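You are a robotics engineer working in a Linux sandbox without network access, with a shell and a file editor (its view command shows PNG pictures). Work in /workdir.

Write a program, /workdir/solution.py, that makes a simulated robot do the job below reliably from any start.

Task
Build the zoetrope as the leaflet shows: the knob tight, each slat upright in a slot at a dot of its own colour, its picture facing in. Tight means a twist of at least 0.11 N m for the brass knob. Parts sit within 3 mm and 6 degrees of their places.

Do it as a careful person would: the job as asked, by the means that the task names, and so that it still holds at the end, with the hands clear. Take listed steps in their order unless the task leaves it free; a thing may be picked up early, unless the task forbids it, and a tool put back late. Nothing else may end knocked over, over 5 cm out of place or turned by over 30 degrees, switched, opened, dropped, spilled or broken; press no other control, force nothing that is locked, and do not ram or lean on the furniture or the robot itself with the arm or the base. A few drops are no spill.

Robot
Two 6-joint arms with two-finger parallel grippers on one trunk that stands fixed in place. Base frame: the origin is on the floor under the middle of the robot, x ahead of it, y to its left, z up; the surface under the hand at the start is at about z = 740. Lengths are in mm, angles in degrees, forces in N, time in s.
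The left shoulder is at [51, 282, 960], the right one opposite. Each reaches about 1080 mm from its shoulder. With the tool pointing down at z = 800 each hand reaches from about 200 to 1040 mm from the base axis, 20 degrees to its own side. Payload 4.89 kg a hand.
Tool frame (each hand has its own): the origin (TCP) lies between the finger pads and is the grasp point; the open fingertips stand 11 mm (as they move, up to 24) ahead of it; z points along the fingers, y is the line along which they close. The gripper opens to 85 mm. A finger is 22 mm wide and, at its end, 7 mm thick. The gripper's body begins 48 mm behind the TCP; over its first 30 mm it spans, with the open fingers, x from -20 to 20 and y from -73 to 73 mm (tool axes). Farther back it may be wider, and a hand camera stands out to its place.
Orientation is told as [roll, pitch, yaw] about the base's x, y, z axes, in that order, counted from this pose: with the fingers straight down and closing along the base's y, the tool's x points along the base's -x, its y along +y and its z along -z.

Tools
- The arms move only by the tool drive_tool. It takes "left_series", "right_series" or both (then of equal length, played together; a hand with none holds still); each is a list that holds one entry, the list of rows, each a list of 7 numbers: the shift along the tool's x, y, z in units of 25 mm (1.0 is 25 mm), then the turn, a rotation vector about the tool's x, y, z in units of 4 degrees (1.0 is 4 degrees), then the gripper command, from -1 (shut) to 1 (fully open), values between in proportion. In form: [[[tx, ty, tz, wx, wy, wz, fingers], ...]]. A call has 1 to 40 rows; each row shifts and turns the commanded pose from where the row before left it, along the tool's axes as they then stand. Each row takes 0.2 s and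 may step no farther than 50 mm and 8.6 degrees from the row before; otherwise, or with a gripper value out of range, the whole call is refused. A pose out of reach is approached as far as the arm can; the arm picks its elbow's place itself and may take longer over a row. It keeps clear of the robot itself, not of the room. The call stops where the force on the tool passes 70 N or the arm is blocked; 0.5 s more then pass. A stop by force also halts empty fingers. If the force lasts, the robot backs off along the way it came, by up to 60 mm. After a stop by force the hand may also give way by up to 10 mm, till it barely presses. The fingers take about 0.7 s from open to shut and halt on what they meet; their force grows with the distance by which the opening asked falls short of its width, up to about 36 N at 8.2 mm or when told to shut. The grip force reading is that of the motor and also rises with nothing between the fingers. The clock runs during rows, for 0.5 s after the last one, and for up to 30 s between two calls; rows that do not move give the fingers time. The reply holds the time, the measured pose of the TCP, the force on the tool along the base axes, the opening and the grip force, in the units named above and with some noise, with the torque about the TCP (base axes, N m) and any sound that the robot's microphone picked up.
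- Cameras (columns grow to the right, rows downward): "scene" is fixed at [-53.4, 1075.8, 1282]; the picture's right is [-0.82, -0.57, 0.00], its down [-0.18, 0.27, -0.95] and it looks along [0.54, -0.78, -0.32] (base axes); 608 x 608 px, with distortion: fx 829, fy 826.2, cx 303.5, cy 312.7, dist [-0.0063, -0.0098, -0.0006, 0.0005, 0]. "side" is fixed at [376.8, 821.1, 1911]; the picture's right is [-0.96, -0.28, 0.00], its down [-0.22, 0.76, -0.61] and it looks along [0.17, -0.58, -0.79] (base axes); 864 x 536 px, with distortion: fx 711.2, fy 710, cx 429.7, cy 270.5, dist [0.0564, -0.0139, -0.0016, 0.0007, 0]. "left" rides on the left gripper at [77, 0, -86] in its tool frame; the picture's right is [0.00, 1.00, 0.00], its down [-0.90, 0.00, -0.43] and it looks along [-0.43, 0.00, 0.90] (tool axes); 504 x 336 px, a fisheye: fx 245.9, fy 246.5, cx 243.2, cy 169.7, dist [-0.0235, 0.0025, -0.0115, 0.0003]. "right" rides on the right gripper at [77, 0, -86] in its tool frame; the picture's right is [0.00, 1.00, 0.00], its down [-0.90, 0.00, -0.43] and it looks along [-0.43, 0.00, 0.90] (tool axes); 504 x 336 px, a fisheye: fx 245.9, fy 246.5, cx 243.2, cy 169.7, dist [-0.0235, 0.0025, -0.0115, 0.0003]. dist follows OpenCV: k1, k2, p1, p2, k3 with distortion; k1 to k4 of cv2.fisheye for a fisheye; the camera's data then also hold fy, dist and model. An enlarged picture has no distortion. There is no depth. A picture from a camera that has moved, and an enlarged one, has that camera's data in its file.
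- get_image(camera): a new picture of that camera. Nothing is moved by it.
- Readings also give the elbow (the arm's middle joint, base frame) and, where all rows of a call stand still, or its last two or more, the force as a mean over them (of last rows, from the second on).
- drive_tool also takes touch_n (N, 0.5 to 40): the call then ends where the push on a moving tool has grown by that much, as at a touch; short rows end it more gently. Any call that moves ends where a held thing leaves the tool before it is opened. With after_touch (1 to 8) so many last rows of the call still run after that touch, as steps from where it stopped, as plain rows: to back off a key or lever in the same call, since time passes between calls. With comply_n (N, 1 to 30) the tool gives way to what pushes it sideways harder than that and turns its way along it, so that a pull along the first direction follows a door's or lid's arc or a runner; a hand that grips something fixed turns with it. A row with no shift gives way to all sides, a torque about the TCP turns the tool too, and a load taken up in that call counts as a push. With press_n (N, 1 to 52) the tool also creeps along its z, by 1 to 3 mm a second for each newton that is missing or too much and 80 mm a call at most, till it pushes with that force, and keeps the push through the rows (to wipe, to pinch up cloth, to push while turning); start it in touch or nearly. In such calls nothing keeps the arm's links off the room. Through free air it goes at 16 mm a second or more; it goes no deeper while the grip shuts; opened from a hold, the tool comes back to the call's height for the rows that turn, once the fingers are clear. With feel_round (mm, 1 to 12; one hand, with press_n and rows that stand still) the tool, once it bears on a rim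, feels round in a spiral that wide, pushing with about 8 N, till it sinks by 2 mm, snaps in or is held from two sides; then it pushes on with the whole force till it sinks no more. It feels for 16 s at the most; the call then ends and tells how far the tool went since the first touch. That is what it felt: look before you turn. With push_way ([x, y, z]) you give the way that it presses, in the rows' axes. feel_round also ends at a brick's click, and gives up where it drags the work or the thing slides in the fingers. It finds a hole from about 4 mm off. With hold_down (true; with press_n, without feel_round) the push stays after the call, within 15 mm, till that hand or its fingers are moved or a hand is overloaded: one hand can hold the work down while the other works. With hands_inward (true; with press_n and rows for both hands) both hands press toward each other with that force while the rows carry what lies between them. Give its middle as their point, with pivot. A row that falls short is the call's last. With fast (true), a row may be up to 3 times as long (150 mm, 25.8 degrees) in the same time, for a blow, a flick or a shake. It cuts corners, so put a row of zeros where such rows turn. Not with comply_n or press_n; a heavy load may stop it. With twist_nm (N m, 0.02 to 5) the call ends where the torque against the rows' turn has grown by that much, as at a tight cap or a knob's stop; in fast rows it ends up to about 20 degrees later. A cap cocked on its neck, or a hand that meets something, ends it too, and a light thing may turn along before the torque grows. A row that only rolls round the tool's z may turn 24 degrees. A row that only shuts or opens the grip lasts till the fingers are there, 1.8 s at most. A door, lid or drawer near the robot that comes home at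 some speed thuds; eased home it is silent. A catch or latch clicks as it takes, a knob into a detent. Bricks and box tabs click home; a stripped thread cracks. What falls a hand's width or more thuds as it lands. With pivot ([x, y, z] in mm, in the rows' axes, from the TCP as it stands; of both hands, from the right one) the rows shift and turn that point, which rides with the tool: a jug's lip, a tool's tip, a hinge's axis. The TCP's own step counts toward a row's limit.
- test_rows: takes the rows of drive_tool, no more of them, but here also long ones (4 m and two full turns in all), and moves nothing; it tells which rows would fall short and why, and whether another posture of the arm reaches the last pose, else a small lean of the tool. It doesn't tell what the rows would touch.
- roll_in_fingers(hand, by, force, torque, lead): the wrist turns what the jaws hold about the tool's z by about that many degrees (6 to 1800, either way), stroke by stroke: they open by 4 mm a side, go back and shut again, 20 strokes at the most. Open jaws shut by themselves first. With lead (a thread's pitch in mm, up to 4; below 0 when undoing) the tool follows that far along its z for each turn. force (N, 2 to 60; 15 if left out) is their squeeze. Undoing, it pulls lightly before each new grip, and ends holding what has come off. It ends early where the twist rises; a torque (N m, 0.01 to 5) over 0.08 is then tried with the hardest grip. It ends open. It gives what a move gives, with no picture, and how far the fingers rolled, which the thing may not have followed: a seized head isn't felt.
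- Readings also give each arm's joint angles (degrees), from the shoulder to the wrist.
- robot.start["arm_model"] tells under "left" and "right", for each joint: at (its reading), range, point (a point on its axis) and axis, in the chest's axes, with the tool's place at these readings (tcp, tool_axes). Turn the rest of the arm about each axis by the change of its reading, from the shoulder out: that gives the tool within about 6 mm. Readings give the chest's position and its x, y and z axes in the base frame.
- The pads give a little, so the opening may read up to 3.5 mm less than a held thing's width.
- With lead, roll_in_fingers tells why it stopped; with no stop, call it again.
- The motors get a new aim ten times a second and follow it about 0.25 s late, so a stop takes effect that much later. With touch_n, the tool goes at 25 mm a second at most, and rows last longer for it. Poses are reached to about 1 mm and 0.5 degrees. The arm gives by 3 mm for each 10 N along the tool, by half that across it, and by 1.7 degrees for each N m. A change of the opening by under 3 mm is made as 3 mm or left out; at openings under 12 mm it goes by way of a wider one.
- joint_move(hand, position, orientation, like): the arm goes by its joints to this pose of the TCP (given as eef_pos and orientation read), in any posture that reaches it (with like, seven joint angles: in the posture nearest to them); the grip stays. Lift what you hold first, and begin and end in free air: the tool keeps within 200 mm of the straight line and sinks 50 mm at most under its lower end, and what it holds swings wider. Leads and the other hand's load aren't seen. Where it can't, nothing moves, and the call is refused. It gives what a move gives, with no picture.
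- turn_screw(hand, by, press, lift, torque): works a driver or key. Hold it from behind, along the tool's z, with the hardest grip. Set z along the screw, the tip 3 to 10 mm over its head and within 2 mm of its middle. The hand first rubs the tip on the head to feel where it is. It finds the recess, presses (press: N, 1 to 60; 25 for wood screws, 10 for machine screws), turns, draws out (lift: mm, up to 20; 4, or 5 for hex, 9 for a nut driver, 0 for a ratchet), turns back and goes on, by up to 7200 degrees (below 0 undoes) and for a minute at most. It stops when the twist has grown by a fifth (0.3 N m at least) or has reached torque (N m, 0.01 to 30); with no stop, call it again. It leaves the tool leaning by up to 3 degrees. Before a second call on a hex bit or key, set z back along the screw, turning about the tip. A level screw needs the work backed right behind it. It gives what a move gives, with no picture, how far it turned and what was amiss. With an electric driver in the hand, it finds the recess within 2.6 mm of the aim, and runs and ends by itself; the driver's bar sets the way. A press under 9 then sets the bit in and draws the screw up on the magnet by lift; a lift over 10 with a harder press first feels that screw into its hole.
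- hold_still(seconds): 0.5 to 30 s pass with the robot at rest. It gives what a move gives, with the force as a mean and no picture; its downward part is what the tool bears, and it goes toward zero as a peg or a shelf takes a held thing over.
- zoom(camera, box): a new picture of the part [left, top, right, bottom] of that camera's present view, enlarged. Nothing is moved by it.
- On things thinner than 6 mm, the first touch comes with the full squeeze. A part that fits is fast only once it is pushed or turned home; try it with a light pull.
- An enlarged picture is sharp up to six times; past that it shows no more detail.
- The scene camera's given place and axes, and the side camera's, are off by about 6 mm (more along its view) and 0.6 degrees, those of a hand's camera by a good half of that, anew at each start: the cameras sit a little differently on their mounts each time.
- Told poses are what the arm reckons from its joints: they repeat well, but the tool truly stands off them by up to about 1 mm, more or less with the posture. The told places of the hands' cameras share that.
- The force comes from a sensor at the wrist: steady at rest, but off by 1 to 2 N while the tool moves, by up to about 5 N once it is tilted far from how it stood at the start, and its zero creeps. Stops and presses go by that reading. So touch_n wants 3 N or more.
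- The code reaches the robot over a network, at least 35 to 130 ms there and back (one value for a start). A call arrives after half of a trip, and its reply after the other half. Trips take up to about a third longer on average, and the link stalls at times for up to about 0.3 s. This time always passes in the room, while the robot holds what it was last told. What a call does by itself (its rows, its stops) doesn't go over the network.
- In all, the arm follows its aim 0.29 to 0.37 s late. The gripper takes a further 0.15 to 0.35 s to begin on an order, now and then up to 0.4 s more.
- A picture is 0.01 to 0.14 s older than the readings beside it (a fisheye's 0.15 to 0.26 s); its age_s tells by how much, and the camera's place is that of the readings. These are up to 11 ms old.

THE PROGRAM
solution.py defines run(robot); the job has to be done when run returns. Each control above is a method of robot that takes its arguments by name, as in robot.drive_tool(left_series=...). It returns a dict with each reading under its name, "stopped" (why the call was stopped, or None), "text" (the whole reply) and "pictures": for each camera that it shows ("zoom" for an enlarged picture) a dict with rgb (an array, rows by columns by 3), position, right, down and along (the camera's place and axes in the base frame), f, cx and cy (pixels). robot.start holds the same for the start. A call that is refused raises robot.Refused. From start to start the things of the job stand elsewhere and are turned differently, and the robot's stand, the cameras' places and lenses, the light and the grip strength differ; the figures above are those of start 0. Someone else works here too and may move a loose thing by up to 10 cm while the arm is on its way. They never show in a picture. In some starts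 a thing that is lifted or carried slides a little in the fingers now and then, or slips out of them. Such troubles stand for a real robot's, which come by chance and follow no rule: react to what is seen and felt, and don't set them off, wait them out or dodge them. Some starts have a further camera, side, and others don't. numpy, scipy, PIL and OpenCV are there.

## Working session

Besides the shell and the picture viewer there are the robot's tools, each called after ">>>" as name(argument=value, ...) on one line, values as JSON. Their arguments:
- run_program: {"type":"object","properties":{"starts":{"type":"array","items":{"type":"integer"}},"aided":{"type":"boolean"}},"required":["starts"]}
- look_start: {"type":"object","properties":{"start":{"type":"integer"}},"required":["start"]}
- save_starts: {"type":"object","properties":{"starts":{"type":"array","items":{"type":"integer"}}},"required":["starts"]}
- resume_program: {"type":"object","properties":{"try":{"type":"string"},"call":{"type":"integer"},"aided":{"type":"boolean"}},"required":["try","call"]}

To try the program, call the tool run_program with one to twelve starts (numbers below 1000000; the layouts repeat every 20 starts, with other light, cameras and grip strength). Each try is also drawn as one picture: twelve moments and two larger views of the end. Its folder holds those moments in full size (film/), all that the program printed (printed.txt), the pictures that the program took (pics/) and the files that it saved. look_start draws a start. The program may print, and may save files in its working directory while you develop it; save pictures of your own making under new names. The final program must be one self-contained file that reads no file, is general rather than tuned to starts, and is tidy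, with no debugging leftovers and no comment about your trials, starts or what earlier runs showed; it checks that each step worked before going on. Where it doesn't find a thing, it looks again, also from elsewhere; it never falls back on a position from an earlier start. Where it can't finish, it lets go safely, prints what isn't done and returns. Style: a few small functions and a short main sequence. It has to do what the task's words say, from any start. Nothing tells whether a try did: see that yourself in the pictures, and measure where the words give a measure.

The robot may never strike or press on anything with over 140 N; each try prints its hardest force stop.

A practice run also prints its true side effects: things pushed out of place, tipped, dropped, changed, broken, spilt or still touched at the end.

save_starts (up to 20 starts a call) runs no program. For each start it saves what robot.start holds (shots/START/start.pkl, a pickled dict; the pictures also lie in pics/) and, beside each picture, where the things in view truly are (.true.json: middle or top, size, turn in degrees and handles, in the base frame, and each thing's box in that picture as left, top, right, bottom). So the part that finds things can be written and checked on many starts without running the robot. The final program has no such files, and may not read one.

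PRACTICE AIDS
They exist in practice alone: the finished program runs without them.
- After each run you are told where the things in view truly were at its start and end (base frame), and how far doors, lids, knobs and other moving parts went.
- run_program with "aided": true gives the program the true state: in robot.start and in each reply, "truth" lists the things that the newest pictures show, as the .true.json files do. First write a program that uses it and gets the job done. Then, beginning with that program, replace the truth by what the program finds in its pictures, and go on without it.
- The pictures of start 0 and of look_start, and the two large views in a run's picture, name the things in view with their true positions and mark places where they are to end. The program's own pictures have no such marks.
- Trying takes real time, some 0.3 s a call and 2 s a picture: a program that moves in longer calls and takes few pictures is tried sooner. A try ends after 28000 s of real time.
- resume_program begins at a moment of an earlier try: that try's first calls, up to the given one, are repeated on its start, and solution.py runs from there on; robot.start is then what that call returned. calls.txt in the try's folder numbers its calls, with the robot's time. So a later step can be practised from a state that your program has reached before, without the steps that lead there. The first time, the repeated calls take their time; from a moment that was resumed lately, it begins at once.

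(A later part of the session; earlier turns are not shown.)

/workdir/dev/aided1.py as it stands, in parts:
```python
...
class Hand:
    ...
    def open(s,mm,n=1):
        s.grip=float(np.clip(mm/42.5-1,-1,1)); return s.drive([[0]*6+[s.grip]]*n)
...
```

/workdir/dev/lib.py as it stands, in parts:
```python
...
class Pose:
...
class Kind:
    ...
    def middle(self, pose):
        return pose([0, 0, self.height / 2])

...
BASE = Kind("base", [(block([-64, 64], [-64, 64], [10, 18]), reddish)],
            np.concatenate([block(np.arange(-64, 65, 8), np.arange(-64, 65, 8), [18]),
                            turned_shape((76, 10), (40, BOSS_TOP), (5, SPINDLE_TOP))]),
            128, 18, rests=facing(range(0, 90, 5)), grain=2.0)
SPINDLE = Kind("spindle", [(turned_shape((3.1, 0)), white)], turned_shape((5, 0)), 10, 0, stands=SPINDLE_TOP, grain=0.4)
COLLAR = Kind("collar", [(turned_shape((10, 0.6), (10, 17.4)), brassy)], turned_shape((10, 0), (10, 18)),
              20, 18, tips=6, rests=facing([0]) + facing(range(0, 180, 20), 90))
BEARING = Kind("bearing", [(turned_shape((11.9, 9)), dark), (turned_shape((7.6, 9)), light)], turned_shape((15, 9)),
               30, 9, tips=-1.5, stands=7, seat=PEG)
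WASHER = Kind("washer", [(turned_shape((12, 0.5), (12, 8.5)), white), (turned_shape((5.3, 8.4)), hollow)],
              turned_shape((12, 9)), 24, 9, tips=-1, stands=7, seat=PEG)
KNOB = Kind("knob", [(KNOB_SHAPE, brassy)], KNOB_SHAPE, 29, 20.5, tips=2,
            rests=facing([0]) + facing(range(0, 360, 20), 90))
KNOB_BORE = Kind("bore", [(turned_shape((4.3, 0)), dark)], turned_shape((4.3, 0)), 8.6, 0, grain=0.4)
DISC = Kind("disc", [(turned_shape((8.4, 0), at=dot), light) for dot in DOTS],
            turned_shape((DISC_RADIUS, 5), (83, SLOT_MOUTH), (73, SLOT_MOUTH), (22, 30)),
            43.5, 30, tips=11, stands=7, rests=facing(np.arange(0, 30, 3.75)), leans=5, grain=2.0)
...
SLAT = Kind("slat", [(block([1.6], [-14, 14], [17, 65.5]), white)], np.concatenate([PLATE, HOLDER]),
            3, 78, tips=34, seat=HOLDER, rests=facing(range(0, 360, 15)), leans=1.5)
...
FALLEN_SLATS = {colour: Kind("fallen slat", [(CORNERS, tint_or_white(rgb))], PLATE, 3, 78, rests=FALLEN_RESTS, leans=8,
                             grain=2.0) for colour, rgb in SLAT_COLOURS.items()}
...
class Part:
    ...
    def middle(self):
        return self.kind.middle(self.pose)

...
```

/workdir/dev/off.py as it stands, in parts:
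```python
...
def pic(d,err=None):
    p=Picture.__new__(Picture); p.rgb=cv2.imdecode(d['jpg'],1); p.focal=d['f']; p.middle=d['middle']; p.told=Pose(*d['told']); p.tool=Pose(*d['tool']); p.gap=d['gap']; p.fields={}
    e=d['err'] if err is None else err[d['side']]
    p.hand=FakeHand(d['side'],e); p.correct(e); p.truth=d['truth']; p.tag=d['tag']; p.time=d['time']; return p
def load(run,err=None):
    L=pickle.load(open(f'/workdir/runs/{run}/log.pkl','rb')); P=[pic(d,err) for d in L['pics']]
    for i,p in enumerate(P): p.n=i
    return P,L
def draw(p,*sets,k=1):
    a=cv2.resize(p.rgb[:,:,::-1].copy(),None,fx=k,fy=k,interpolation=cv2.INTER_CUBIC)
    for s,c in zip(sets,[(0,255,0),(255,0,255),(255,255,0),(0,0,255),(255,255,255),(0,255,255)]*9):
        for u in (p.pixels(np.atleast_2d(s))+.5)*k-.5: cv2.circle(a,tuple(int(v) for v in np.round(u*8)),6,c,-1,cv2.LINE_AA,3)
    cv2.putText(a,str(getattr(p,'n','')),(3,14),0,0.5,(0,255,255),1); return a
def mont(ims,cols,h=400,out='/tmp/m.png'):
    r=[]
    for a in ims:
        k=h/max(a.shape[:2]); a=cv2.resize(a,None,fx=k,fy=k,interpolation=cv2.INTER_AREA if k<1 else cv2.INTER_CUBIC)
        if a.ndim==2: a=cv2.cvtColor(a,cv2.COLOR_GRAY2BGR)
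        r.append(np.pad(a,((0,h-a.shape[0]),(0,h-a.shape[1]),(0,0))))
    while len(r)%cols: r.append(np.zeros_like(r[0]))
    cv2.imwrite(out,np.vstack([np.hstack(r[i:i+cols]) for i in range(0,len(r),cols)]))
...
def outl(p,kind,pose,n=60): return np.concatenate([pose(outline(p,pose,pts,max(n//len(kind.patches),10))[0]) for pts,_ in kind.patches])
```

```bash
cd /workdir/dev; cat > /tmp/a.py <<'E'
from off import *
def L(run): return pickle.load(open(f'/workdir/runs/{run}/log.pkl','rb'))
l=L('024_start52'); ims=[]
for i in range(104,108):
    d=l['pics'][i]; p=pic(d); p.n=i
    f=max(d['fits'],key=lambda f:f[3]); print(i,[(x[0],np.round(x[1],1),round(Pose(x[1],x[2]).tilt),round(x[3],2)) for x in d['fits']])
    ims.append(draw(p))
mont(ims,4,400)
E
PYTHONPATH=. python /tmp/a.py; cd ../runs/024_start26;  grep -v '   \. \|photograph' debug.txt | grep -i -A90 'INJECT drop knob' | grep -v 'slat \[' | cut -c1-200 | head -90
```

```text
975.6 INJECT drop knob [645.3 173.4 974.7] lean 40 filled 0
975.6 LANDED []
995.1 felt top -4.89 True
996.9 TROUBLE set_knob the knob is not on the spindle
1039.8 survey 
     knob [482.  98. 749.] 0
1039.8 strays 
     knob [482.  98. 759.] 0 
     knob [470. 130. 807.] 90 
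     knob [827. 344. 759.] 0 
     knob [826. 150. 759.] 0 
     knob [794. 342. 807.] 0
1078.5    pic 109 look<view<find_spindle<find_upright<bring_to_spindle
1078.5 spindle left [690.46 -10.07 853.19] 1.0
1083.0    pic 110 look<view<view_of<confirm<examine
1083.0 confirm knob [481.82  98.65 762.46] 0.98 
1087.3    pic 111 look<view<view_of<measure<examine
1092.5    pic 112 look<view<view_of<measure<examine
1092.5 measure knob [483.4   98.5  759.66] tilt 0.0 0.97
1096.0    pic 113 look<view<view_of<shows_bore<find_upright
1096.0 bore 0.19
1096.0 take knob merit 6.5 of 22
1096.0 grasp [483.4   98.5  774.87] yaw -18.03 lean 0.0 width 29.0
1129.7 felt top -4.99 True
1131.5 TROUBLE set_knob the knob is not on the spindle
1134.8    pic 114 look<view<find_spindle<find_upright<bring_to_spindle
1134.8 spindle left [690.36  -9.94 853.19] 1.0
1139.2    pic 115 look<view<view_of<confirm<examine
1139.2 confirm knob [472.34  95.05 758.35] 0.98 
1143.5    pic 116 look<view<view_of<measure<examine
1148.6    pic 117 look<view<view_of<measure<examine
1148.6 measure knob [473.4   95.03 756.15] tilt 0.0 0.61
1152.3    pic 118 look<view<view_of<shows_bore<find_upright
1152.3 bore 0.21
1152.3 take knob merit 6.5 of 22
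1152.3 grasp [473.4   95.03 771.36] yaw -29.37 lean 0.0 width 29.0
1180.5 sunk knob (0.0, 0.0, 0) -4.21 of 9 moved [-0.63  0.53]
1188.8 sunk knob (-2.2, 0.0, 0) -4.21 of 9 moved [ 0.27 -0.07]
1196.9 sunk knob (0.0, -2.2, 0) -4.11 of 9 moved [0.57 0.13]
1205.0 sunk knob (0.0, 2.2, 0) -4.01 of 9 moved [-0.33 -0.58]
1213.0 sunk knob (2.2, 0.0, 0) -4.01 of 9 moved [0.36 0.23]
1221.3 sunk knob (-2.2, -2.2, 0) -2.61 of 9 moved [-0.73  0.23]
1229.6 sunk knob (-2.2, 2.2, 0) -3.71 of 9 moved [-0.33  0.02]
1237.8 sunk knob (2.2, -2.2, 0) -4.01 of 9 moved [ 0.46 -0.36]
1245.9 sunk knob (2.2, 2.2, 0) -4.21 of 9 moved [-0.24 -0.47]
1254.4 sunk knob (-4.4, 0.0, 0) -0.91 of 9 moved [-0.82 -0.77]
1277.0 rolled 150.0 13.45 the grip shut on nothing
1344.0 rolled 676.0 7.75 it turns too hard, or the strokes slip, at about 0.11 N m
1393.0 rolled 1276.0 6.75 
1461.5 rolled 1802.0 3.95 it turns too hard, or the strokes slip, at about 0.12 N m
1515.9 rolled 2179.0 2.45 it turns too hard, or the strokes slip, at about 0.10 N m
1549.4 rolled 2402.0 1.75 it turns too hard, or the strokes slip, at about 0.09 N m
1582.4 rolled 2562.0 0.35 it turns too hard, or the strokes slip, at about 0.12 N m
1597.1 twists 0.01 [0.06 0.07 0.05 0.05 0.04 0.06 0.04 0.01]
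1613.5 twists 0.0 [0.04 0.03 0.04 0.04 0.07 0.08 0.08 0.1 ]
1629.9 twists 0.01 [0.1  0.11 0.1  0.09 0.09 0.05 0.08 0.08]
1647.0 twists 0.01 [ 0.08  0.07  0.06  0.06 -0.02  0.02  0.03  0.04]
1660.5 felt top -6.29 False
1665.5    pic 119 look<view<look_at_disc<fetch_slat<insert_slat
1665.5 disc left [689.   -10.56 797.48] 15.03 0.95
1665.5 filled []
1669.2    pic 120 look<view<view_of<confirm<examine
1672.8    pic 121 look<view<view_of<measure<examine
1677.0    pic 122 look<view<view_of<measure<examine
1677.0 take red slat merit 6.3 of 2
1677.0 grasp [804.75 211.13 807.19] yaw -90.07 lean 0.23 width 3.0
1691.7 HELD gripped red slat off [-0.15  0.34  0.19] tilt 0 gap 2.8
1695.7 HELD lifted red slat off [0.15 0.44 0.29] tilt 0 gap 2.8
1708.0 sunk red slat (0.0, 0.0, 0) 13.1 of 22 moved [0.2  0.28]
1712.8 PLACED red slat off [-2.92 -0.6  -1.19] tilt 4
1717.5    pic 123 look<view<look_at_disc<insert_slat<insist
1717.5 disc left [689.21 -10.29 797.43] 14.78 0.95
1717.5 filled [0]
1727.5    pic 124 look<view<look_at_disc<fetch_slat<insert_slat
1727.5 disc right [689.35 -10.41 797.36] 14.79 0.94
1727.5 filled [0]
1731.5    pic 125 look<view<view_of<confirm<examineTraceback (most recent call last):
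  File "/tmp/a.py", line 1, in <module>
    from off import *
  File "/workdir/dev/off.py", line 2, in <module>
    import numpy as np,cv2
ModuleNotFoundError: No module named 'cv2'
```

View /tmp/m.png

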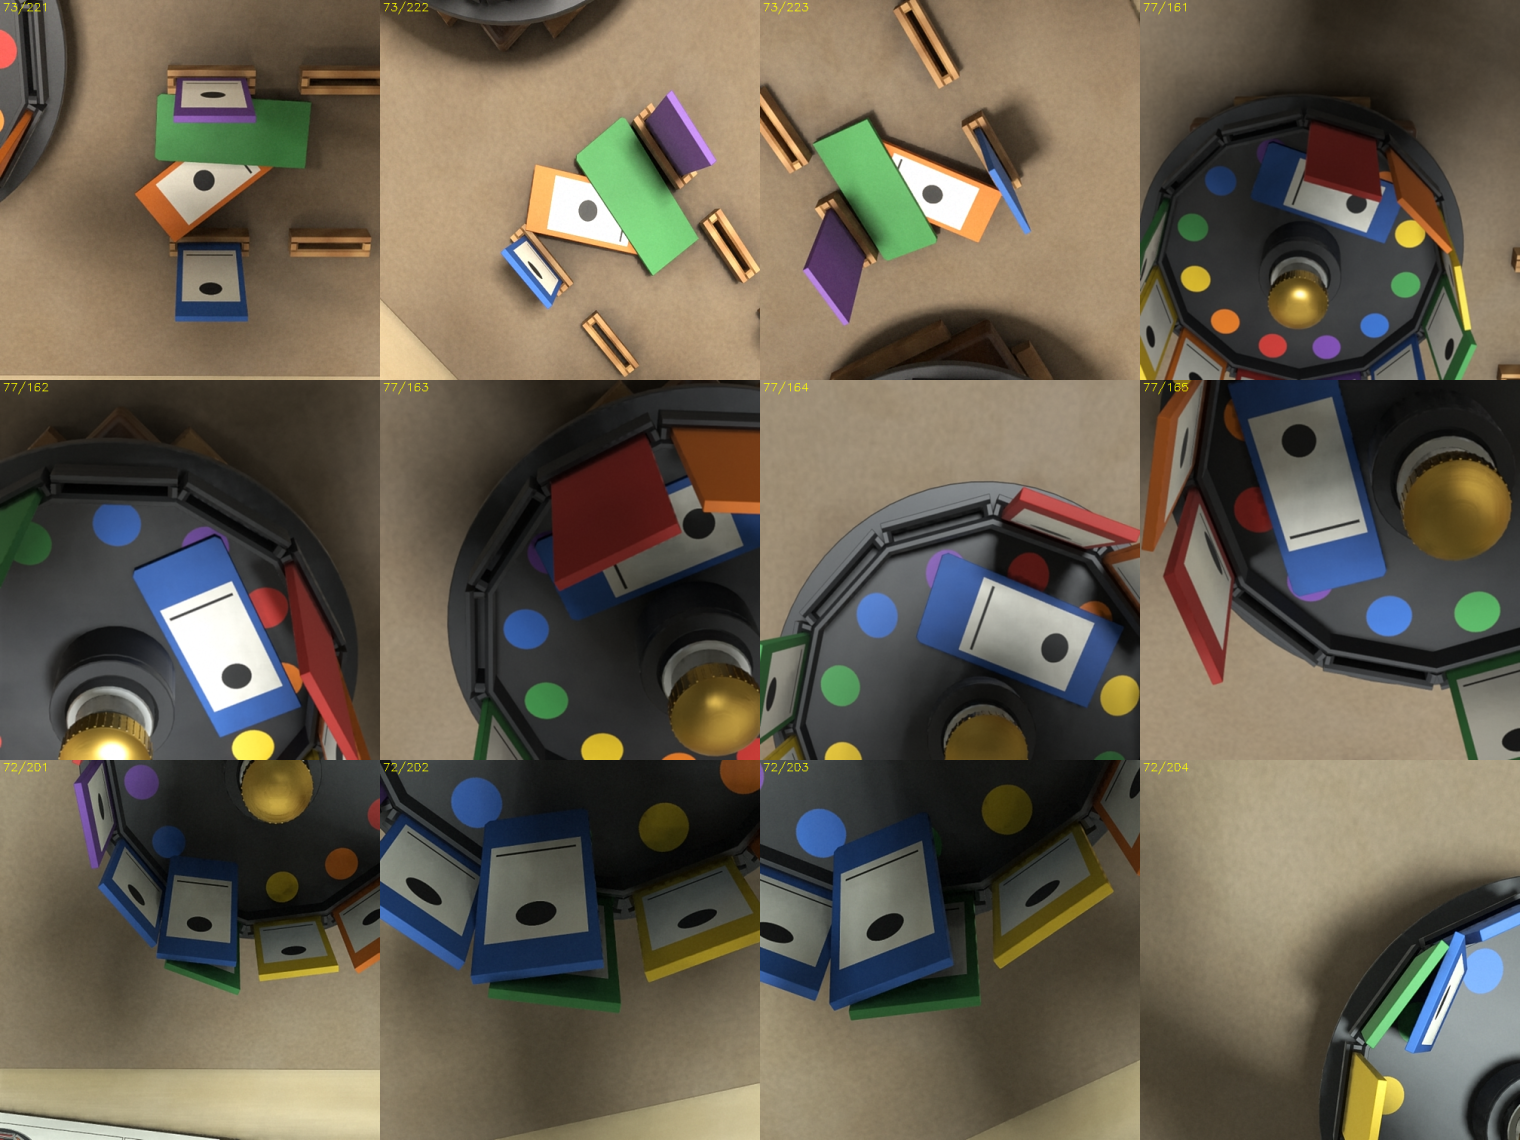

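```bash
cd /workdir/dev; cat > see.py <<'E'
# usage: python see.py cols size run:idx,idx-idx ...   (draws the best logged fit with -f)
import sys
from off import *
K={k.name:k for k in (BASE,SPINDLE,COLLAR,BEARING,WASHER,KNOB,KNOB_BORE,DISC,SLAT,FALLEN_SLATS['red'])}
args=[a for a in sys.argv[1:] if a[0]!='-']; ims=[]
for a in args[2:]:
    run,ids=a.split(':'); l=pickle.load(open(f'/workdir/runs/{run}/log.pkl','rb'))
    for s in ids.split(','):
        lo,_,hi=s.partition('-')
        for i in range(int(lo),int(hi or lo)+1):
            d=l['pics'][i]; p=pic(d); p.n=run[-2:]+'/%d'%i; sets=[]
            if d.get('fits'):
                f=max(d['fits'],key=lambda f:f[3])
                if '-v' in sys.argv: print(p.n,d['tag'][:40],[(x[0],np.round(K[x[0]].middle(Pose(x[1],x[2])),1).tolist(),round(Pose(x[1],x[2]).tilt),round(x[3],2)) for x in d['fits']])
                if '-f' in sys.argv: sets=[outl(p,K[f[0]],Pose(f[1],f[2]))]
            ims.append(draw(p,*sets))
    del l
mont(ims,int(args[0]),int(args[1]))
E
python see.py 4 370 024_start52:104-107 024_start26:110-113,115-118 -f
```

```text
(no output)
```

View /tmp/m.png

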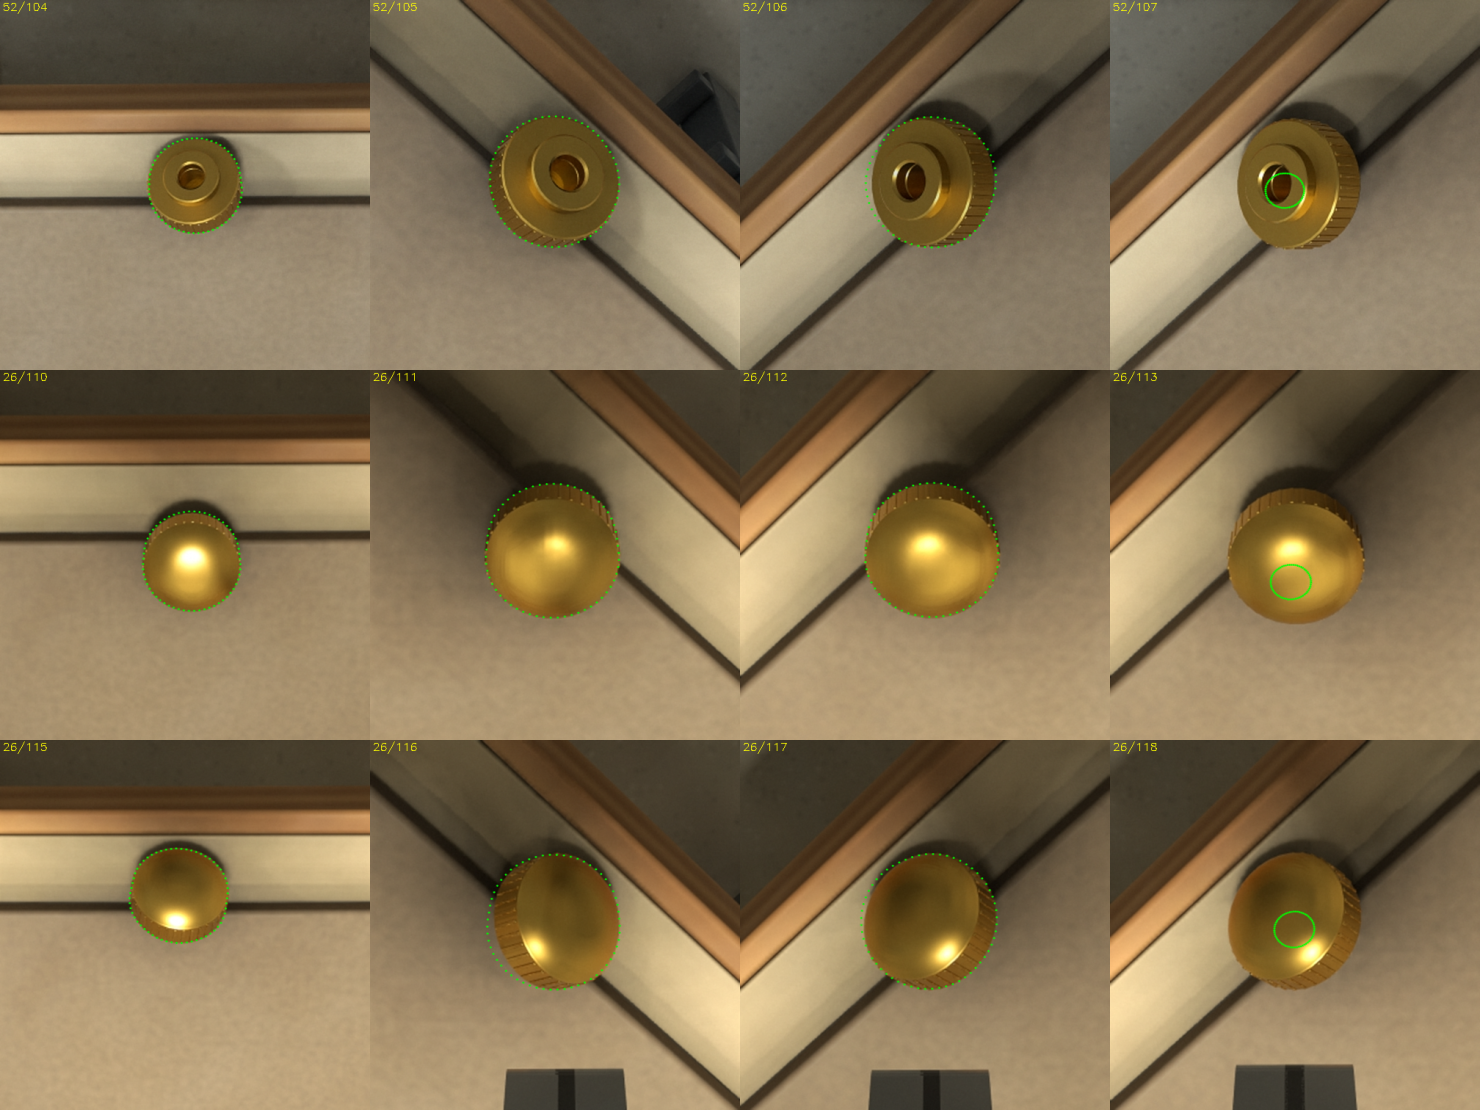

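```bash
cd /workdir/runs; grep -v '   \. \|photograph' 024_start40/debug.txt | grep -i -A140 'INJECT drop knob' | grep -v 'slat \[' | sed 's/look<view<//; s/<bring_to_spindle//' | cut -c1-130 | head -100; grep -h 'measure knob' 02[0-4]_*/debug.txt | awk '{print $NF}' | sort | uniq -c | tr '\n' ';'; echo; grep -h 'measure collar' 02[0-4]_*/debug.txt | awk '{print $NF}' | sort | uniq -c | tr '\n' ';'
```

```text
703.4 INJECT drop knob [625.9 312.8 973.5] lean 48 filled 0
703.4 LANDED []
723.7 felt top -4.34 True
725.4 TROUBLE set_knob the knob is not on the spindle
767.7 survey 
     knob [659. 170. 759.] 90
767.7 strays 
     knob [649. 170. 759.] 90 
     knob [619. 181. 807.] 90 
     knob [622. 153. 807.] 90 
     knob [770. 188. 759.] 90 
     knob [769. 403. 759.] 90
805.8    pic 85 find_spindle<find_upright
805.8 spindle left [640.32  39.86 852.84] 1.0
809.4    pic 86 view_of<confirm<examine
809.4 confirm knob [646.85 170.3  763.46] 0.66 
813.4    pic 87 view_of<confirm<examine
813.4 confirm knob [648.59 170.62 747.76] 0.71 
820.5    pic 88 view_of<confirm<examine
820.5 confirm knob [649.01 170.02 760.03] 0.41 
827.4    pic 89 view_of<measure<examine
832.5    pic 90 view_of<measure<examine
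832.5 measure knob [646.53 170.32 764.02] tilt 90.0 0.6
837.1    pic 91 view_of<measure<examine
837.1 measure knob [646.96 170.71 762.79] tilt 90.0 0.57
837.1 measure knob [646.83 170.14 763.29] tilt 90.0 0.57
844.1    pic 92 view_of<measure<examine
844.1 measure knob [649.45 171.07 762.95] tilt 90.0 0.26
844.1 measure knob [649.76 170.75 763.07] tilt 90.0 0.24
844.1 measure knob [648.9  170.95 760.77] tilt 90.0 0.26
854.4    pic 93 view_of<measure<examine
854.4 measure knob [649.73 171.46 762.16] tilt 90.0 0.47
854.4 measure knob [646.59 170.26 763.94] tilt 90.0 0.44
854.4 measure knob [648.82 170.94 760.55] tilt 90.0 0.42
854.4 measure knob [650.4  170.08 764.24] tilt 90.0 0.26
854.4 TROUBLE set_knob the knob is not where it was seen
862.1    pic 94 find_spindle<find_upright
862.1 spindle left [640.47  39.71 852.84] 1.0
865.7    pic 95 view_of<confirm<examine
865.7 confirm knob [646.93 170.58 768.53] 0.84 
869.8    pic 96 view_of<confirm<examine
869.8 confirm knob [648.52 170.62 746.99] 0.73 
876.7    pic 97 view_of<confirm<examine
876.7 confirm knob [647.44 170.29 760.15] 0.44 
883.5    pic 98 view_of<measure<examine
888.2    pic 99 view_of<measure<examine
888.2 measure knob [649.   170.4  763.58] tilt 80.72 0.69
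888.2 take knob merit -7.1 of 1
888.2 grasp [649.71 162.31 781.  ] yaw -84.99 lean 25.0 width 20.5
913.9 TROUBLE set_knob the knob slipped out of the fingers
919.6    pic 100 find_spindle<find_upright
919.6 spindle left [640.65  40.83 852.84] 1.0
923.4    pic 101 view_of<confirm<examine
923.4 confirm knob [633.4  173.64 801.47] 0.5 
927.4    pic 102 view_of<confirm<examine
927.4 confirm knob [649.19 176.47 788.07] 0.39 
934.5    pic 103 view_of<confirm<examine
934.5 confirm knob [649.8  189.54 807.14] 0.29 
934.5 TROUBLE set_knob the knob is not where it was seen
940.4    pic 104 find_spindle<find_upright
940.4 spindle left [640.66  40.85 852.84] 1.0
944.0    pic 105 view_of<confirm<examine
944.0 confirm knob [635.39 173.09 800.33] 0.63 
948.0    pic 106 view_of<confirm<examine
948.0 confirm knob [624.33 142.01 806.61] 0.18 
954.9    pic 107 view_of<confirm<examine
954.9 confirm knob [629.67 133.91 808.47] 0.38 
961.7    pic 108 view_of<measure<examine
966.4    pic 109 view_of<measure<examine
966.4 measure knob [652.97 174.88 762.5 ] tilt 90.0 0.62
966.4 take knob merit -6.2 of 1
966.4 grasp [653.56 166.78 779.92] yaw -85.85 lean 25.0 width 20.5
977.8 TROUBLE set_knob the fingers missed the knob
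983.4    pic 110 find_spindle<find_upright
983.4 spindle left [640.91  40.9  852.84] 1.0
987.0    pic 111 view_of<confirm<examine
987.0 confirm knob [652.51 174.72 758.91] 0.77 
991.0    pic 112 view_of<confirm<examine
991.0 confirm knob [652.09 174.97 749.38] 0.69 
998.0    pic 113 view_of<confirm<examine
998.0 confirm knob [650.03 171.56 757.58] 0.46 
1004.9    pic 114 view_of<measure<examine
1010.0    pic 115 view_of<measure<examine
1010.0 measure knob [649.98 174.18 763.99] tilt 90.0 0.59
1014.6    pic 116 view_of<measure<examine
1014.6 measure knob [650.11 174.33 764.35] tilt 90.0 0.57
1014.6 measure knob [650.15 174.09 762.6 ] tilt 90.0 0.55
1021.4    pic 117 view_of<measure<examine
1021.4 measure knob [652.89 175.02 763.53] tilt 90.0 0.34
1021.4 measure knob [652.7  174.39 762.17] tilt 90.0 0.38
1021.4 measure knob [652.43 174.1  761.6 ] tilt 90.0 0.38
1031.7    pic 118 view_of<measure<examine
1031.7 measure knob [650.11 174.35 764.35] tilt 90.0 0.39
1031.7 measure knob [649.88 174.31 764.07] tilt 90.0 0.42
1031.7 measure knob [650.16 174.11 764.49] tilt 90.0 0.42
1031.7 measure knob [653.28 174.96 763.27] tilt 90.0 0.32
1031.7 TROUBLE set_knob the knob is not where it was seen
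1039.1    pic 119 find_spindle<find_upright
1039.1 spindle left [640.65  40.58 852.84] 1.0
1042.5    pic 120 view_of<confirm<examine
      1 0.24;      3 0.26;      1 0.32;      2 0.34;      2 0.38;      1 0.39;      1 0.41;      4 0.42;      5 0.44;      2 0.46;      3 0.47;      2 0.48;      6 0.49;      1 0.51;      1 0.52;      1 0.55;      1 0.56;      3 0.57;      2 0.58;      5 0.59;      3 0.6;      4 0.61;      4 0.62;      1 0.69;      2 0.7;      1 0.72;      1 0.79;      1 0.8;      5 0.83;      1 0.86;      2 0.89;      2 0.9;      3 0.91;      2 0.92;      6 0.93;      5 0.94;      1 0.95;      7 0.96;      6 0.97;     16 0.98;      2 0.99;     10 0.];
      1 0.0;      1 0.03;      2 0.04;      1 0.05;      2 0.07;      1 0.08;      2 0.09;      1 0.11;      2 0.12;      1 0.15;      1 0.17;      1 0.18;      1 0.19;      2 0.21;      1 0.22;      1 0.26;      1 0.31;      1 0.55;      1 0.56;      1 0.62;      1 0.65;      1 0.66;      2 0.67;      2 0.68;      2 0.69;      1 0.7;      2 0.71;      1 0.72;      7 0.74;      4 0.76;      2 0.78;      2 0.79;      1 0.81;      1 0.83;      1 0.91;      2 0.94;      3 0.96;      6 0.97;     16 0.98;      8 0.99;     14 0.];
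```

```bash
cd /workdir/dev; python see.py 5 300 024_start40:86-93,98,99,101,108,109,114,116 -f; cd ../runs; for s in 58 75; do echo == $s; grep -v '   \. \|photograph' 024_start$s/debug.txt | grep -v 'slat \[' | sed 's/look<view<//; s/<bring_to_spindle//' | grep -v 'pic \|spindle [lr]' | cut -c1-130 | head -75 | tail -62; done
```

```text
== 58
208.1 measure collar [762.95 188.73 758.16] tilt 0.0 0.97
208.1 take collar merit 6.9 of 6
208.1 grasp [762.95 188.73 779.16] yaw -0.23 lean 0.0 width 20.0
224.2 HELD gripped brass collar off [-0.05 -0.24  0.16] tilt 0 gap 19.5
228.0 HELD lifted brass collar off [-0.14  0.66  0.16] tilt 0 gap 19.5
231.1 INJECT drop collar [748.  149.9 974.9] lean 30 filled 0
231.1 LANDED [([744.0, 157.0, 758.0], 0)]
253.1 felt top -6.98 False
254.8 TROUBLE thread the collar is not on the spindle
296.8 survey 
     disc [ 727. -332.  756.] 0 
     bearing [575. 262. 756.] 0 
     bearing [575. 200. 756.] 0 
     washer [575. 321. 756.] 0 
     knob [653. 217. 749.] 0 
     collar [745. 157. 749.] 0
296.8 strays 
     collar [ 680. -371.  759.] 0 
     collar [ 666. -342.  759.] 0 
     collar [742. 158. 759.] 0 
     collar [ 789. -323.  759.] 0 
     collar [614. 238. 807.] 90
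339.2 confirm collar [728.65 149.18 758.24] 0.56 
343.1 confirm collar [725.73 150.69 753.78] 0.44 
350.0 confirm collar [744.42 158.32 762.46] 0.96 
362.1 measure collar [743.95 156.74 758.28] tilt 0.0 0.56
366.4 measure collar [743.96 156.81 758.41] tilt 0.0 0.55
366.4 measure collar [743.9  156.81 758.38] tilt 0.0 0.98
366.4 take collar merit 2.7 of 1
366.4 grasp [743.9  156.81 779.38] yaw -1.7 lean 0.0 width 20.0
381.6 HELD gripped brass collar off [-0.1   0.5   0.38] tilt 0 gap 19.5
385.4 HELD lifted brass collar off [0.06 0.2  0.28] tilt 0 gap 19.5
402.2 felt top -7.18 False
403.8 TROUBLE thread the collar is not on the spindle
418.4 confirm collar [ 675.54 -370.21  755.68] 0.35 
422.4 confirm collar [ 678.79 -371.92  753.42] 0.32 
429.3 confirm collar [ 679.12 -372.84  755.91] 0.27 
429.3 TROUBLE thread the collar is not where it was seen
439.3 confirm collar [ 665.59 -341.25  757.34] 0.32 
443.3 confirm collar [ 665.59 -341.76  755.75] 0.36 
450.2 confirm collar [ 665.52 -343.82  756.25] 0.28 
450.2 TROUBLE thread the collar is not where it was seen
463.9 confirm collar [728.07 149.09 761.36] 0.53 
467.8 confirm collar [718.5  156.79 760.65] 0.39 
474.6 confirm collar [719.28 158.92 759.11] 0.32 
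474.6 TROUBLE thread the collar is not where it was seen
488.9 confirm collar [ 795.08 -322.89  757.09] 0.33 
492.8 confirm collar [ 791.08 -322.42  755.14] 0.27 
499.7 confirm collar [ 792.   -318.32  757.72] 0.35 
499.7 TROUBLE thread the collar is not where it was seen
514.0 confirm collar [627.98 220.15 812.87] 0.64 
518.0 confirm collar [602.   246.21 806.84] 0.12 
524.9 confirm collar [591.86 220.8  800.19] 0.28 
536.2 measure collar [651.78 217.66 757.6 ] tilt 25.98 0.22
540.3 measure collar [652.17 217.08 757.2 ] tilt 25.98 0.18
540.3 measure collar [652.1  217.58 756.11] tilt 25.98 0.17
546.5 measure collar [642.59 215.84 777.65] tilt 90.0 0.07
546.5 measure collar [618.74 242.75 855.11] tilt 90.0 0.15
546.5 measure collar [642.56 221.04 783.77] tilt 90.0 0.11
556.0 measure collar [623.33 202.23 847.7 ] tilt 25.98 0.05
556.0 measure collar [618.27 231.89 831.41] tilt 90.0 0.03
556.0 measure collar [634.67 207.79 869.33] tilt 90.0 0.04
== 75
     disc [ 683. -299.  756.] 0 
     bearing [521. 253. 756.] 0 
     bearing [521. 314. 756.] 0 
     washer [523. 374. 756.] 0 
     knob [621. 217. 749.] 0 
     collar [789. 332. 749.] 0
77.8 confirm bearing [523.18 252.48 756.08] 1.0 
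125.5 calibrate bearing [525.09 250.09 756.  ] tilt 0.0 [1. 1. 1. 1. 1. 1. 1. 1. 1.] [-2.14  1.97 -4.75 -0.22  0.02 -0.17]
133.5 confirm disc [ 683.06 -300.29  768.39] 1.0 
180.8 calibrate disc [ 684.47 -303.07  755.52] tilt 3.56 [1.   1.   1.   1.   1.   1.   1.   1.   0.96] [-1.36 -0.68 -1.6  -0.43 -
194.2 confirm collar [793.71 330.57 758.08] 0.68 
197.9 confirm collar [794.46 331.75 753.53] 0.42 
204.7 confirm collar [792.26 333.69 761.84] 0.41 
216.5 measure collar [790.79 330.06 757.94] tilt 0.0 0.81
216.5 take collar merit 6.9 of 6
216.5 grasp [790.79 330.06 778.94] yaw -1.01 lean 0.0 width 20.0
232.3 HELD gripped brass collar off [-0.24 -0.14 -0.06] tilt 0 gap 20.0
236.0 HELD lifted brass collar off [ 0.27 -0.05  0.24] tilt 0 gap 20.0
239.5 INJECT drop collar [753.3 257.6 974.2] lean 47 filled 0
239.5 LANDED [([670.0, 360.0, 759.0], 90)]
262.7 felt top -5.9 False
264.3 TROUBLE thread the collar is not on the spindle
304.7 survey 
     disc [ 684. -303.  756.] 0 
     bearing [524. 249. 756.] 0 
     bearing [524. 312. 756.] 0 
     washer [524. 372. 756.] 0 
     knob [625. 218. 749.] 0 
     collar [669. 362. 749.] 0
304.7 strays 
     collar [ 687. -365.  759.] 0 
     collar [589. 206. 807.] 0 
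     collar [624. 222. 759.] 90 
     collar [670. 362. 807.] 0 
     collar [ 739. -331.  759.] 0
347.2 confirm collar [669.28 360.26 760.49] 0.97 
356.1 measure collar [669.62 360.55 760.49] tilt 90.0 0.65
356.1 TROUBLE thread the left hand has no way to take the collar
364.8 confirm collar [669.21 360.56 761.12] 0.95 
373.7 measure collar [669.57 360.16 760.65] tilt 90.0 0.62
373.7 TROUBLE thread the left hand has no way to take the collar
382.4 confirm collar [669.21 360.44 761.64] 0.96 
391.2 measure collar [669.69 360.2  760.84] tilt 90.0 0.72
391.2 TROUBLE thread the left hand has no way to take the collar
399.9 confirm collar [669.32 360.39 761.57] 0.98 
408.7 measure collar [669.53 360.26 761.49] tilt 90.0 0.67
408.7 TROUBLE thread the left hand has no way to take the collar
417.3 confirm collar [668.85 360.47 762.26] 0.97 
426.1 measure collar [669.68 360.34 760.97] tilt 90.0 0.71
426.1 TROUBLE thread the left hand has no way to take the collar
434.7 confirm collar [667.68 361.   764.41] 0.99 
443.5 measure collar [669.76 360.23 761.04] tilt 90.0 0.66
443.5 TROUBLE thread the left hand has no way to take the collar
452.2 confirm collar [667.92 361.07 764.96] 0.96 
461.1 measure collar [669.8  360.32 760.67] tilt 90.0 0.68
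461.1 TROUBLE thread the left hand has no way to take the collar
469.7 confirm collar [669.05 360.71 761.67] 0.98 
478.5 measure collar [669.91 360.36 760.86] tilt 90.0 0.67
478.5 TROUBLE thread the left hand has no way to take the collar
487.1 confirm collar [668.95 360.27 761.96] 0.98 
496.0 measure collar [669.78 360.38 760.81] tilt 90.0 0.69
496.0 TROUBLE thread the left hand has no way to take the collar
```

View /tmp/m.png

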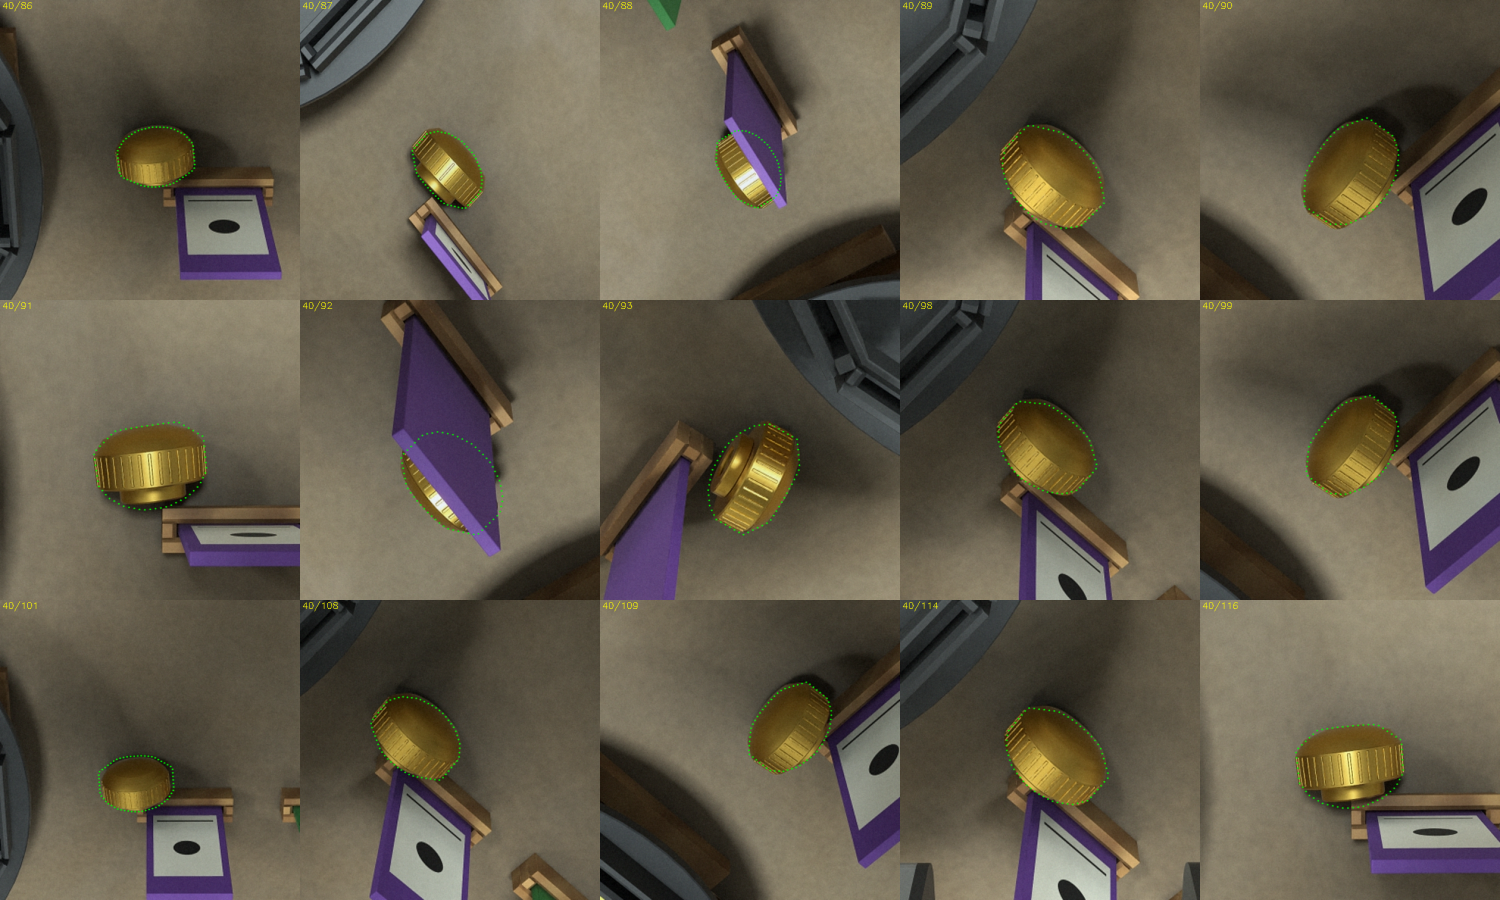

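```bash
cd /workdir/runs; f() { grep -v '   \. \|photograph' 024_start$1/debug.txt | grep -v ' slat \[.*[0-9] $' | sed 's/look<view<//; s/<bring_to_spindle//' | grep -v 'spindle [lr]\|disc [lr]\|HELD\|pic ' ; }; f 76 | grep -A400 'INJECT drop red' | cut -c1-120 | head -60; echo; f 76 | grep TROUBLE | cut -d' ' -f2- | sort | uniq -c
```

```text
2298.0 INJECT drop red slat [ 737.  -164.7  975.1] lean 0 filled 6
2298.0 LANDED [([677.0, -155.0, 842.0], 1), ([702.0, -95.0, 803.0], 91)]
2348.3 survey 
     green slat [766. 109. 749.] 0
2348.3 strays 
     red fallen slat [ 702. -102.  759.] 68
2361.1 confirm red slat [801.07 -50.77 841.52] 0.43 dull
2365.0 confirm red slat [798.21 -50.8  841.44] 0.48 dull
2370.0 confirm red slat [796.76 -47.57 841.33] 0.39 dull
2370.0 TROUBLE insert_slat the red slat slipped out of the fingers
2373.6 confirm red fallen slat [733.94 -78.71 759.38] 0.46 dull
2377.7 confirm red fallen slat [705.51 -79.72 760.94] 0.74 dull
2384.7 confirm red fallen slat [696.83 -97.76 766.03] 0.7 dull
2384.7 TROUBLE insert_slat the red fallen slat is not where it was seen
2425.2 survey 
     green slat [765. 110. 749.] 0
2425.2 strays
2425.2 TROUBLE insert_slat no red slat is in sight
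2472.3 survey 
     purple slat [ 626. -394.  749.] 0
2472.3 strays 
     red fallen slat [701. -96. 807.] 68
2483.3 confirm red fallen slat [708.28 -96.34 804.12] 0.57 red
2487.3 confirm red fallen slat [702.04 -94.43 802.18] 0.91 red
2495.3 measure red fallen slat [701.94 -93.99 803.63] tilt 90.8 0.55
2499.5 measure red fallen slat [702.05 -94.24 803.19] tilt 91.2 0.64
2499.5 TROUBLE insert_slat the right hand has no way to take the red fallen slat
2504.3 confirm red fallen slat [709.04 -96.22 802.77] 0.57 red
2508.4 confirm red fallen slat [702.01 -94.52 804.31] 0.91 red
2516.7 measure red fallen slat [701.71 -93.99 803.74] tilt 90.95 0.54
2520.8 measure red fallen slat [701.84 -94.11 803.39] tilt 90.95 0.68
2520.8 TROUBLE insert_slat the right hand has no way to take the red fallen slat
2525.6 confirm red fallen slat [709.25 -96.11 802.47] 0.56 red
2529.7 confirm red fallen slat [702.17 -93.94 804.68] 0.9 red
2537.8 measure red fallen slat [701.77 -94.   803.52] tilt 89.03 0.49
2542.0 measure red fallen slat [701.8  -94.01 803.25] tilt 91.01 0.71
2542.0 TROUBLE insert_slat the right hand has no way to take the red fallen slat
2546.7 confirm red fallen slat [ 682.02 -118.47  799.35] 0.48 orange
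2550.8 confirm red fallen slat [702.25 -94.36 802.28] 0.9 red
2558.9 measure red fallen slat [701.69 -94.09 803.61] tilt 91.02 0.49
2562.9 measure red fallen slat [701.78 -94.08 803.18] tilt 90.95 0.69
2562.9 TROUBLE insert_slat the right hand has no way to take the red fallen slat
2567.7 confirm red fallen slat [ 681.62 -118.98  800.61] 0.52 orange
2571.8 confirm red fallen slat [702.03 -93.81 804.69] 0.91 red
2580.0 measure red fallen slat [701.84 -94.06 803.43] tilt 89.12 0.5
2584.0 measure red fallen slat [701.98 -94.15 802.88] tilt 89.0 0.68
2584.0 TROUBLE insert_slat the right hand has no way to take the red fallen slat
2588.8 confirm red fallen slat [ 682.08 -118.71  799.47] 0.56 orange
2592.9 confirm red fallen slat [701.95 -94.26 801.81] 0.89 red
2601.0 measure red fallen slat [702.02 -94.01 803.14] tilt 90.87 0.51
2605.1 measure red fallen slat [701.93 -94.14 803.21] tilt 91.0 0.69
2605.1 TROUBLE insert_slat the right hand has no way to take the red fallen slat
2609.8 confirm red fallen slat [710.14 -95.9  801.66] 0.56 red
2613.8 confirm red fallen slat [701.98 -94.27 801.96] 0.89 red
2622.0 measure red fallen slat [701.91 -93.95 803.33] tilt 90.94 0.47
2626.1 measure red fallen slat [701.87 -94.19 803.34] tilt 90.96 0.68
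2626.1 TROUBLE insert_slat the right hand has no way to take the red fallen slat

      1 TROUBLE insert_slat no red slat is in sight
      1 TROUBLE insert_slat the green slat slipped out of the fingers
      1 TROUBLE insert_slat the red fallen slat is not where it was seen
      1 TROUBLE insert_slat the red slat slipped out of the fingers
      7 TROUBLE insert_slat the right hand has no way to take the red fallen slat
      1 TROUBLE set_knob the knob is not on the spindle
      1 TROUBLE thread the collar is not on the spindle
      1 TROUBLE thread the washer is not on the spindle
```

```bash
cd /workdir/runs; f() { grep -v '   \. \|photograph' 024_start$1/debug.txt | grep -v ' slat \[.*[0-9] $' | sed 's/look<view<//; s/<bring_to_spindle//' | grep -v 'spindle [lr]\|HELD grip\|pic \|confirm\|measure\|take ' ; }; f 33 | grep -A400 'INJECT drop .* slat' | cut -c1-120 | grep -A100 -i 'blue\|purple' | head -90
```

```text
     purple slat [ 475. -344.  749.] 0
2066.7 strays 
     green fallen slat [624.  30. 807.] 22
2087.4 TROUBLE insert_slat the green slat slipped out of the fingers
2114.2 grasp [693.46   9.05 755.71] yaw -148.82 lean 10.0 width 78.05
2139.3 HELD lifted green slat off [ 0.6   0.14 -1.14] tilt 90 gap 77.3
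2167.1 disc right [588.88 -59.98 797.12] 28.09 1.0
2167.1 filled [0, 1, 2]
2189.5 right way round 0.45714802 0.141285 80.0 78.5
2189.5 grasp [442.53  32.02 768.63] yaw -114.82 lean 0.0 width 34.02
2211.5 HELD lifted green slat off [1.   0.18 3.33] tilt 93 gap 33.9
2217.0 grasp [ 475.4   -74.96 1040.83] yaw 44.68 lean 0.02 width 3.0
2258.4 sunk green slat (0.0, 0.0, 0) 13.64 of 22 moved [0.16 1.09]
2262.9 PLACED green slat off [-3.14 -0.69 -0.97] tilt 3
2267.7 disc right [588.81 -59.75 797.19] -1.44 1.0
2267.7 filled [0, 1, 2, 3]
2277.0 disc left [588.92 -60.69 796.99] -1.61 1.0
2277.0 filled [0, 1, 2, 3]
2288.4 grasp [704.52 292.65 806.97] yaw 89.96 lean 0.15 width 3.0
2307.8 HELD lifted blue slat off [-0.4  -0.53  0.07] tilt 0 gap 2.8
2320.8 sunk blue slat (0.0, 0.0, 0) 13.0 of 22 moved [-0.35  1.21]
2325.3 PLACED blue slat off [-1.1  -1.36 -0.97] tilt 1
2329.5 disc left [589.35 -60.53 796.99] -1.65 1.0
2329.5 filled [0, 1, 2, 3, 4]
2332.1 disc left [589.24 -60.55 796.99] -1.65 1.0
2332.1 filled [0, 1, 2, 3, 4]
2342.9 grasp [614.34  94.64 806.97] yaw -90.12 lean 0.14 width 3.0
2360.7 HELD lifted purple slat off [ 0.52  0.47 -0.02] tilt 0 gap 2.8
2363.0 INJECT drop purple slat [623.5 -73.  974.3] lean 0 filled 5
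2363.0 LANDED [([634.0, -85.0, 830.0], 46)]
2413.2 survey 
     purple slat [ 475. -344.  749.] 0
2413.2 strays 
     purple fallen slat [617. -72. 807.] 45
2436.6 TROUBLE insert_slat the purple slat slipped out of the fingers
2464.5 grasp [653.38 -96.32 872.  ] yaw 57.85 lean 0.0 width 2.49
2488.1 grasp [657.88 -23.51 859.97] yaw -61.65 lean 0.0 width 3.0
2505.2 HELD lifted yellow slat off [0.62 0.02 0.57] tilt 1 gap 2.8
2522.7 grasp [667.21 -62.8  859.97] yaw 88.35 lean 0.0 width 3.0
2538.2 HELD lifted green slat off [-0.92 -0.61  2.07] tilt 1 gap 2.8
2556.5 TROUBLE insert_slat the fingers missed the purple fallen slat
2572.5 TROUBLE insert_slat the purple fallen slat is not where it was seen
2578.3 disc right [588.78 -58.79 797.11] -1.12 1.0
2578.3 filled [0, 1, 4]
2590.0 grasp [ 471.75 -343.51  802.6 ] yaw 91.59 lean 4.1 width 3.0
2609.5 HELD lifted purple slat off [-233.02 -193.01  122.46] tilt 4 gap 2.8
2624.3 sunk purple slat (0.0, 0.0, 0) 18.18 of 22 moved [-0.51  0.48]
2628.8 PLACED purple slat off [ 12.65 -37.3   -1.97] tilt 8
2632.2 disc right [586.91 -58.9  797.19] -1.5 0.99
2632.2 filled [0, 1, 4, 5]
2641.5 disc left [587.02 -60.3  796.98] -1.69 0.99
2641.5 filled [0, 1, 4, 5]
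2652.7 grasp [613.77 226.37 806.97] yaw -90.21 lean 0.16 width 3.0
2671.0 HELD lifted yellow slat off [0.59 0.03 0.17] tilt 0 gap 2.8
2683.3 sunk yellow slat (0.0, 0.0, 0) 13.8 of 22 moved [ 0.63 -0.19]
2687.8 PLACED yellow slat off [-3.53  0.42 -0.97] tilt 3
2692.0 disc left [587.08 -60.31 796.95] 28.11 0.99
2692.0 filled [0, 1, 2, 4, 5]
2701.3 disc right [586.99 -59.45 797.18] -1.71 0.99
2701.3 filled [0, 1, 2, 4, 5]
2713.2 grasp [ 467.84 -409.09  806.8 ] yaw -90.03 lean 4.37 width 3.0
2730.8 HELD lifted green slat off [ 0.02  0.14 -0.03] tilt 4 gap 2.8
2744.0 sunk green slat (0.0, 0.0, 0) 14.66 of 22 moved [-0.09 -0.8 ]
2748.6 PLACED green slat off [-3.08  1.12 -1.97] tilt 3
2753.3 disc right [586.53 -59.43 797.18] 28.03 0.99
2753.3 filled [0, 1, 2, 3, 4, 5]
```

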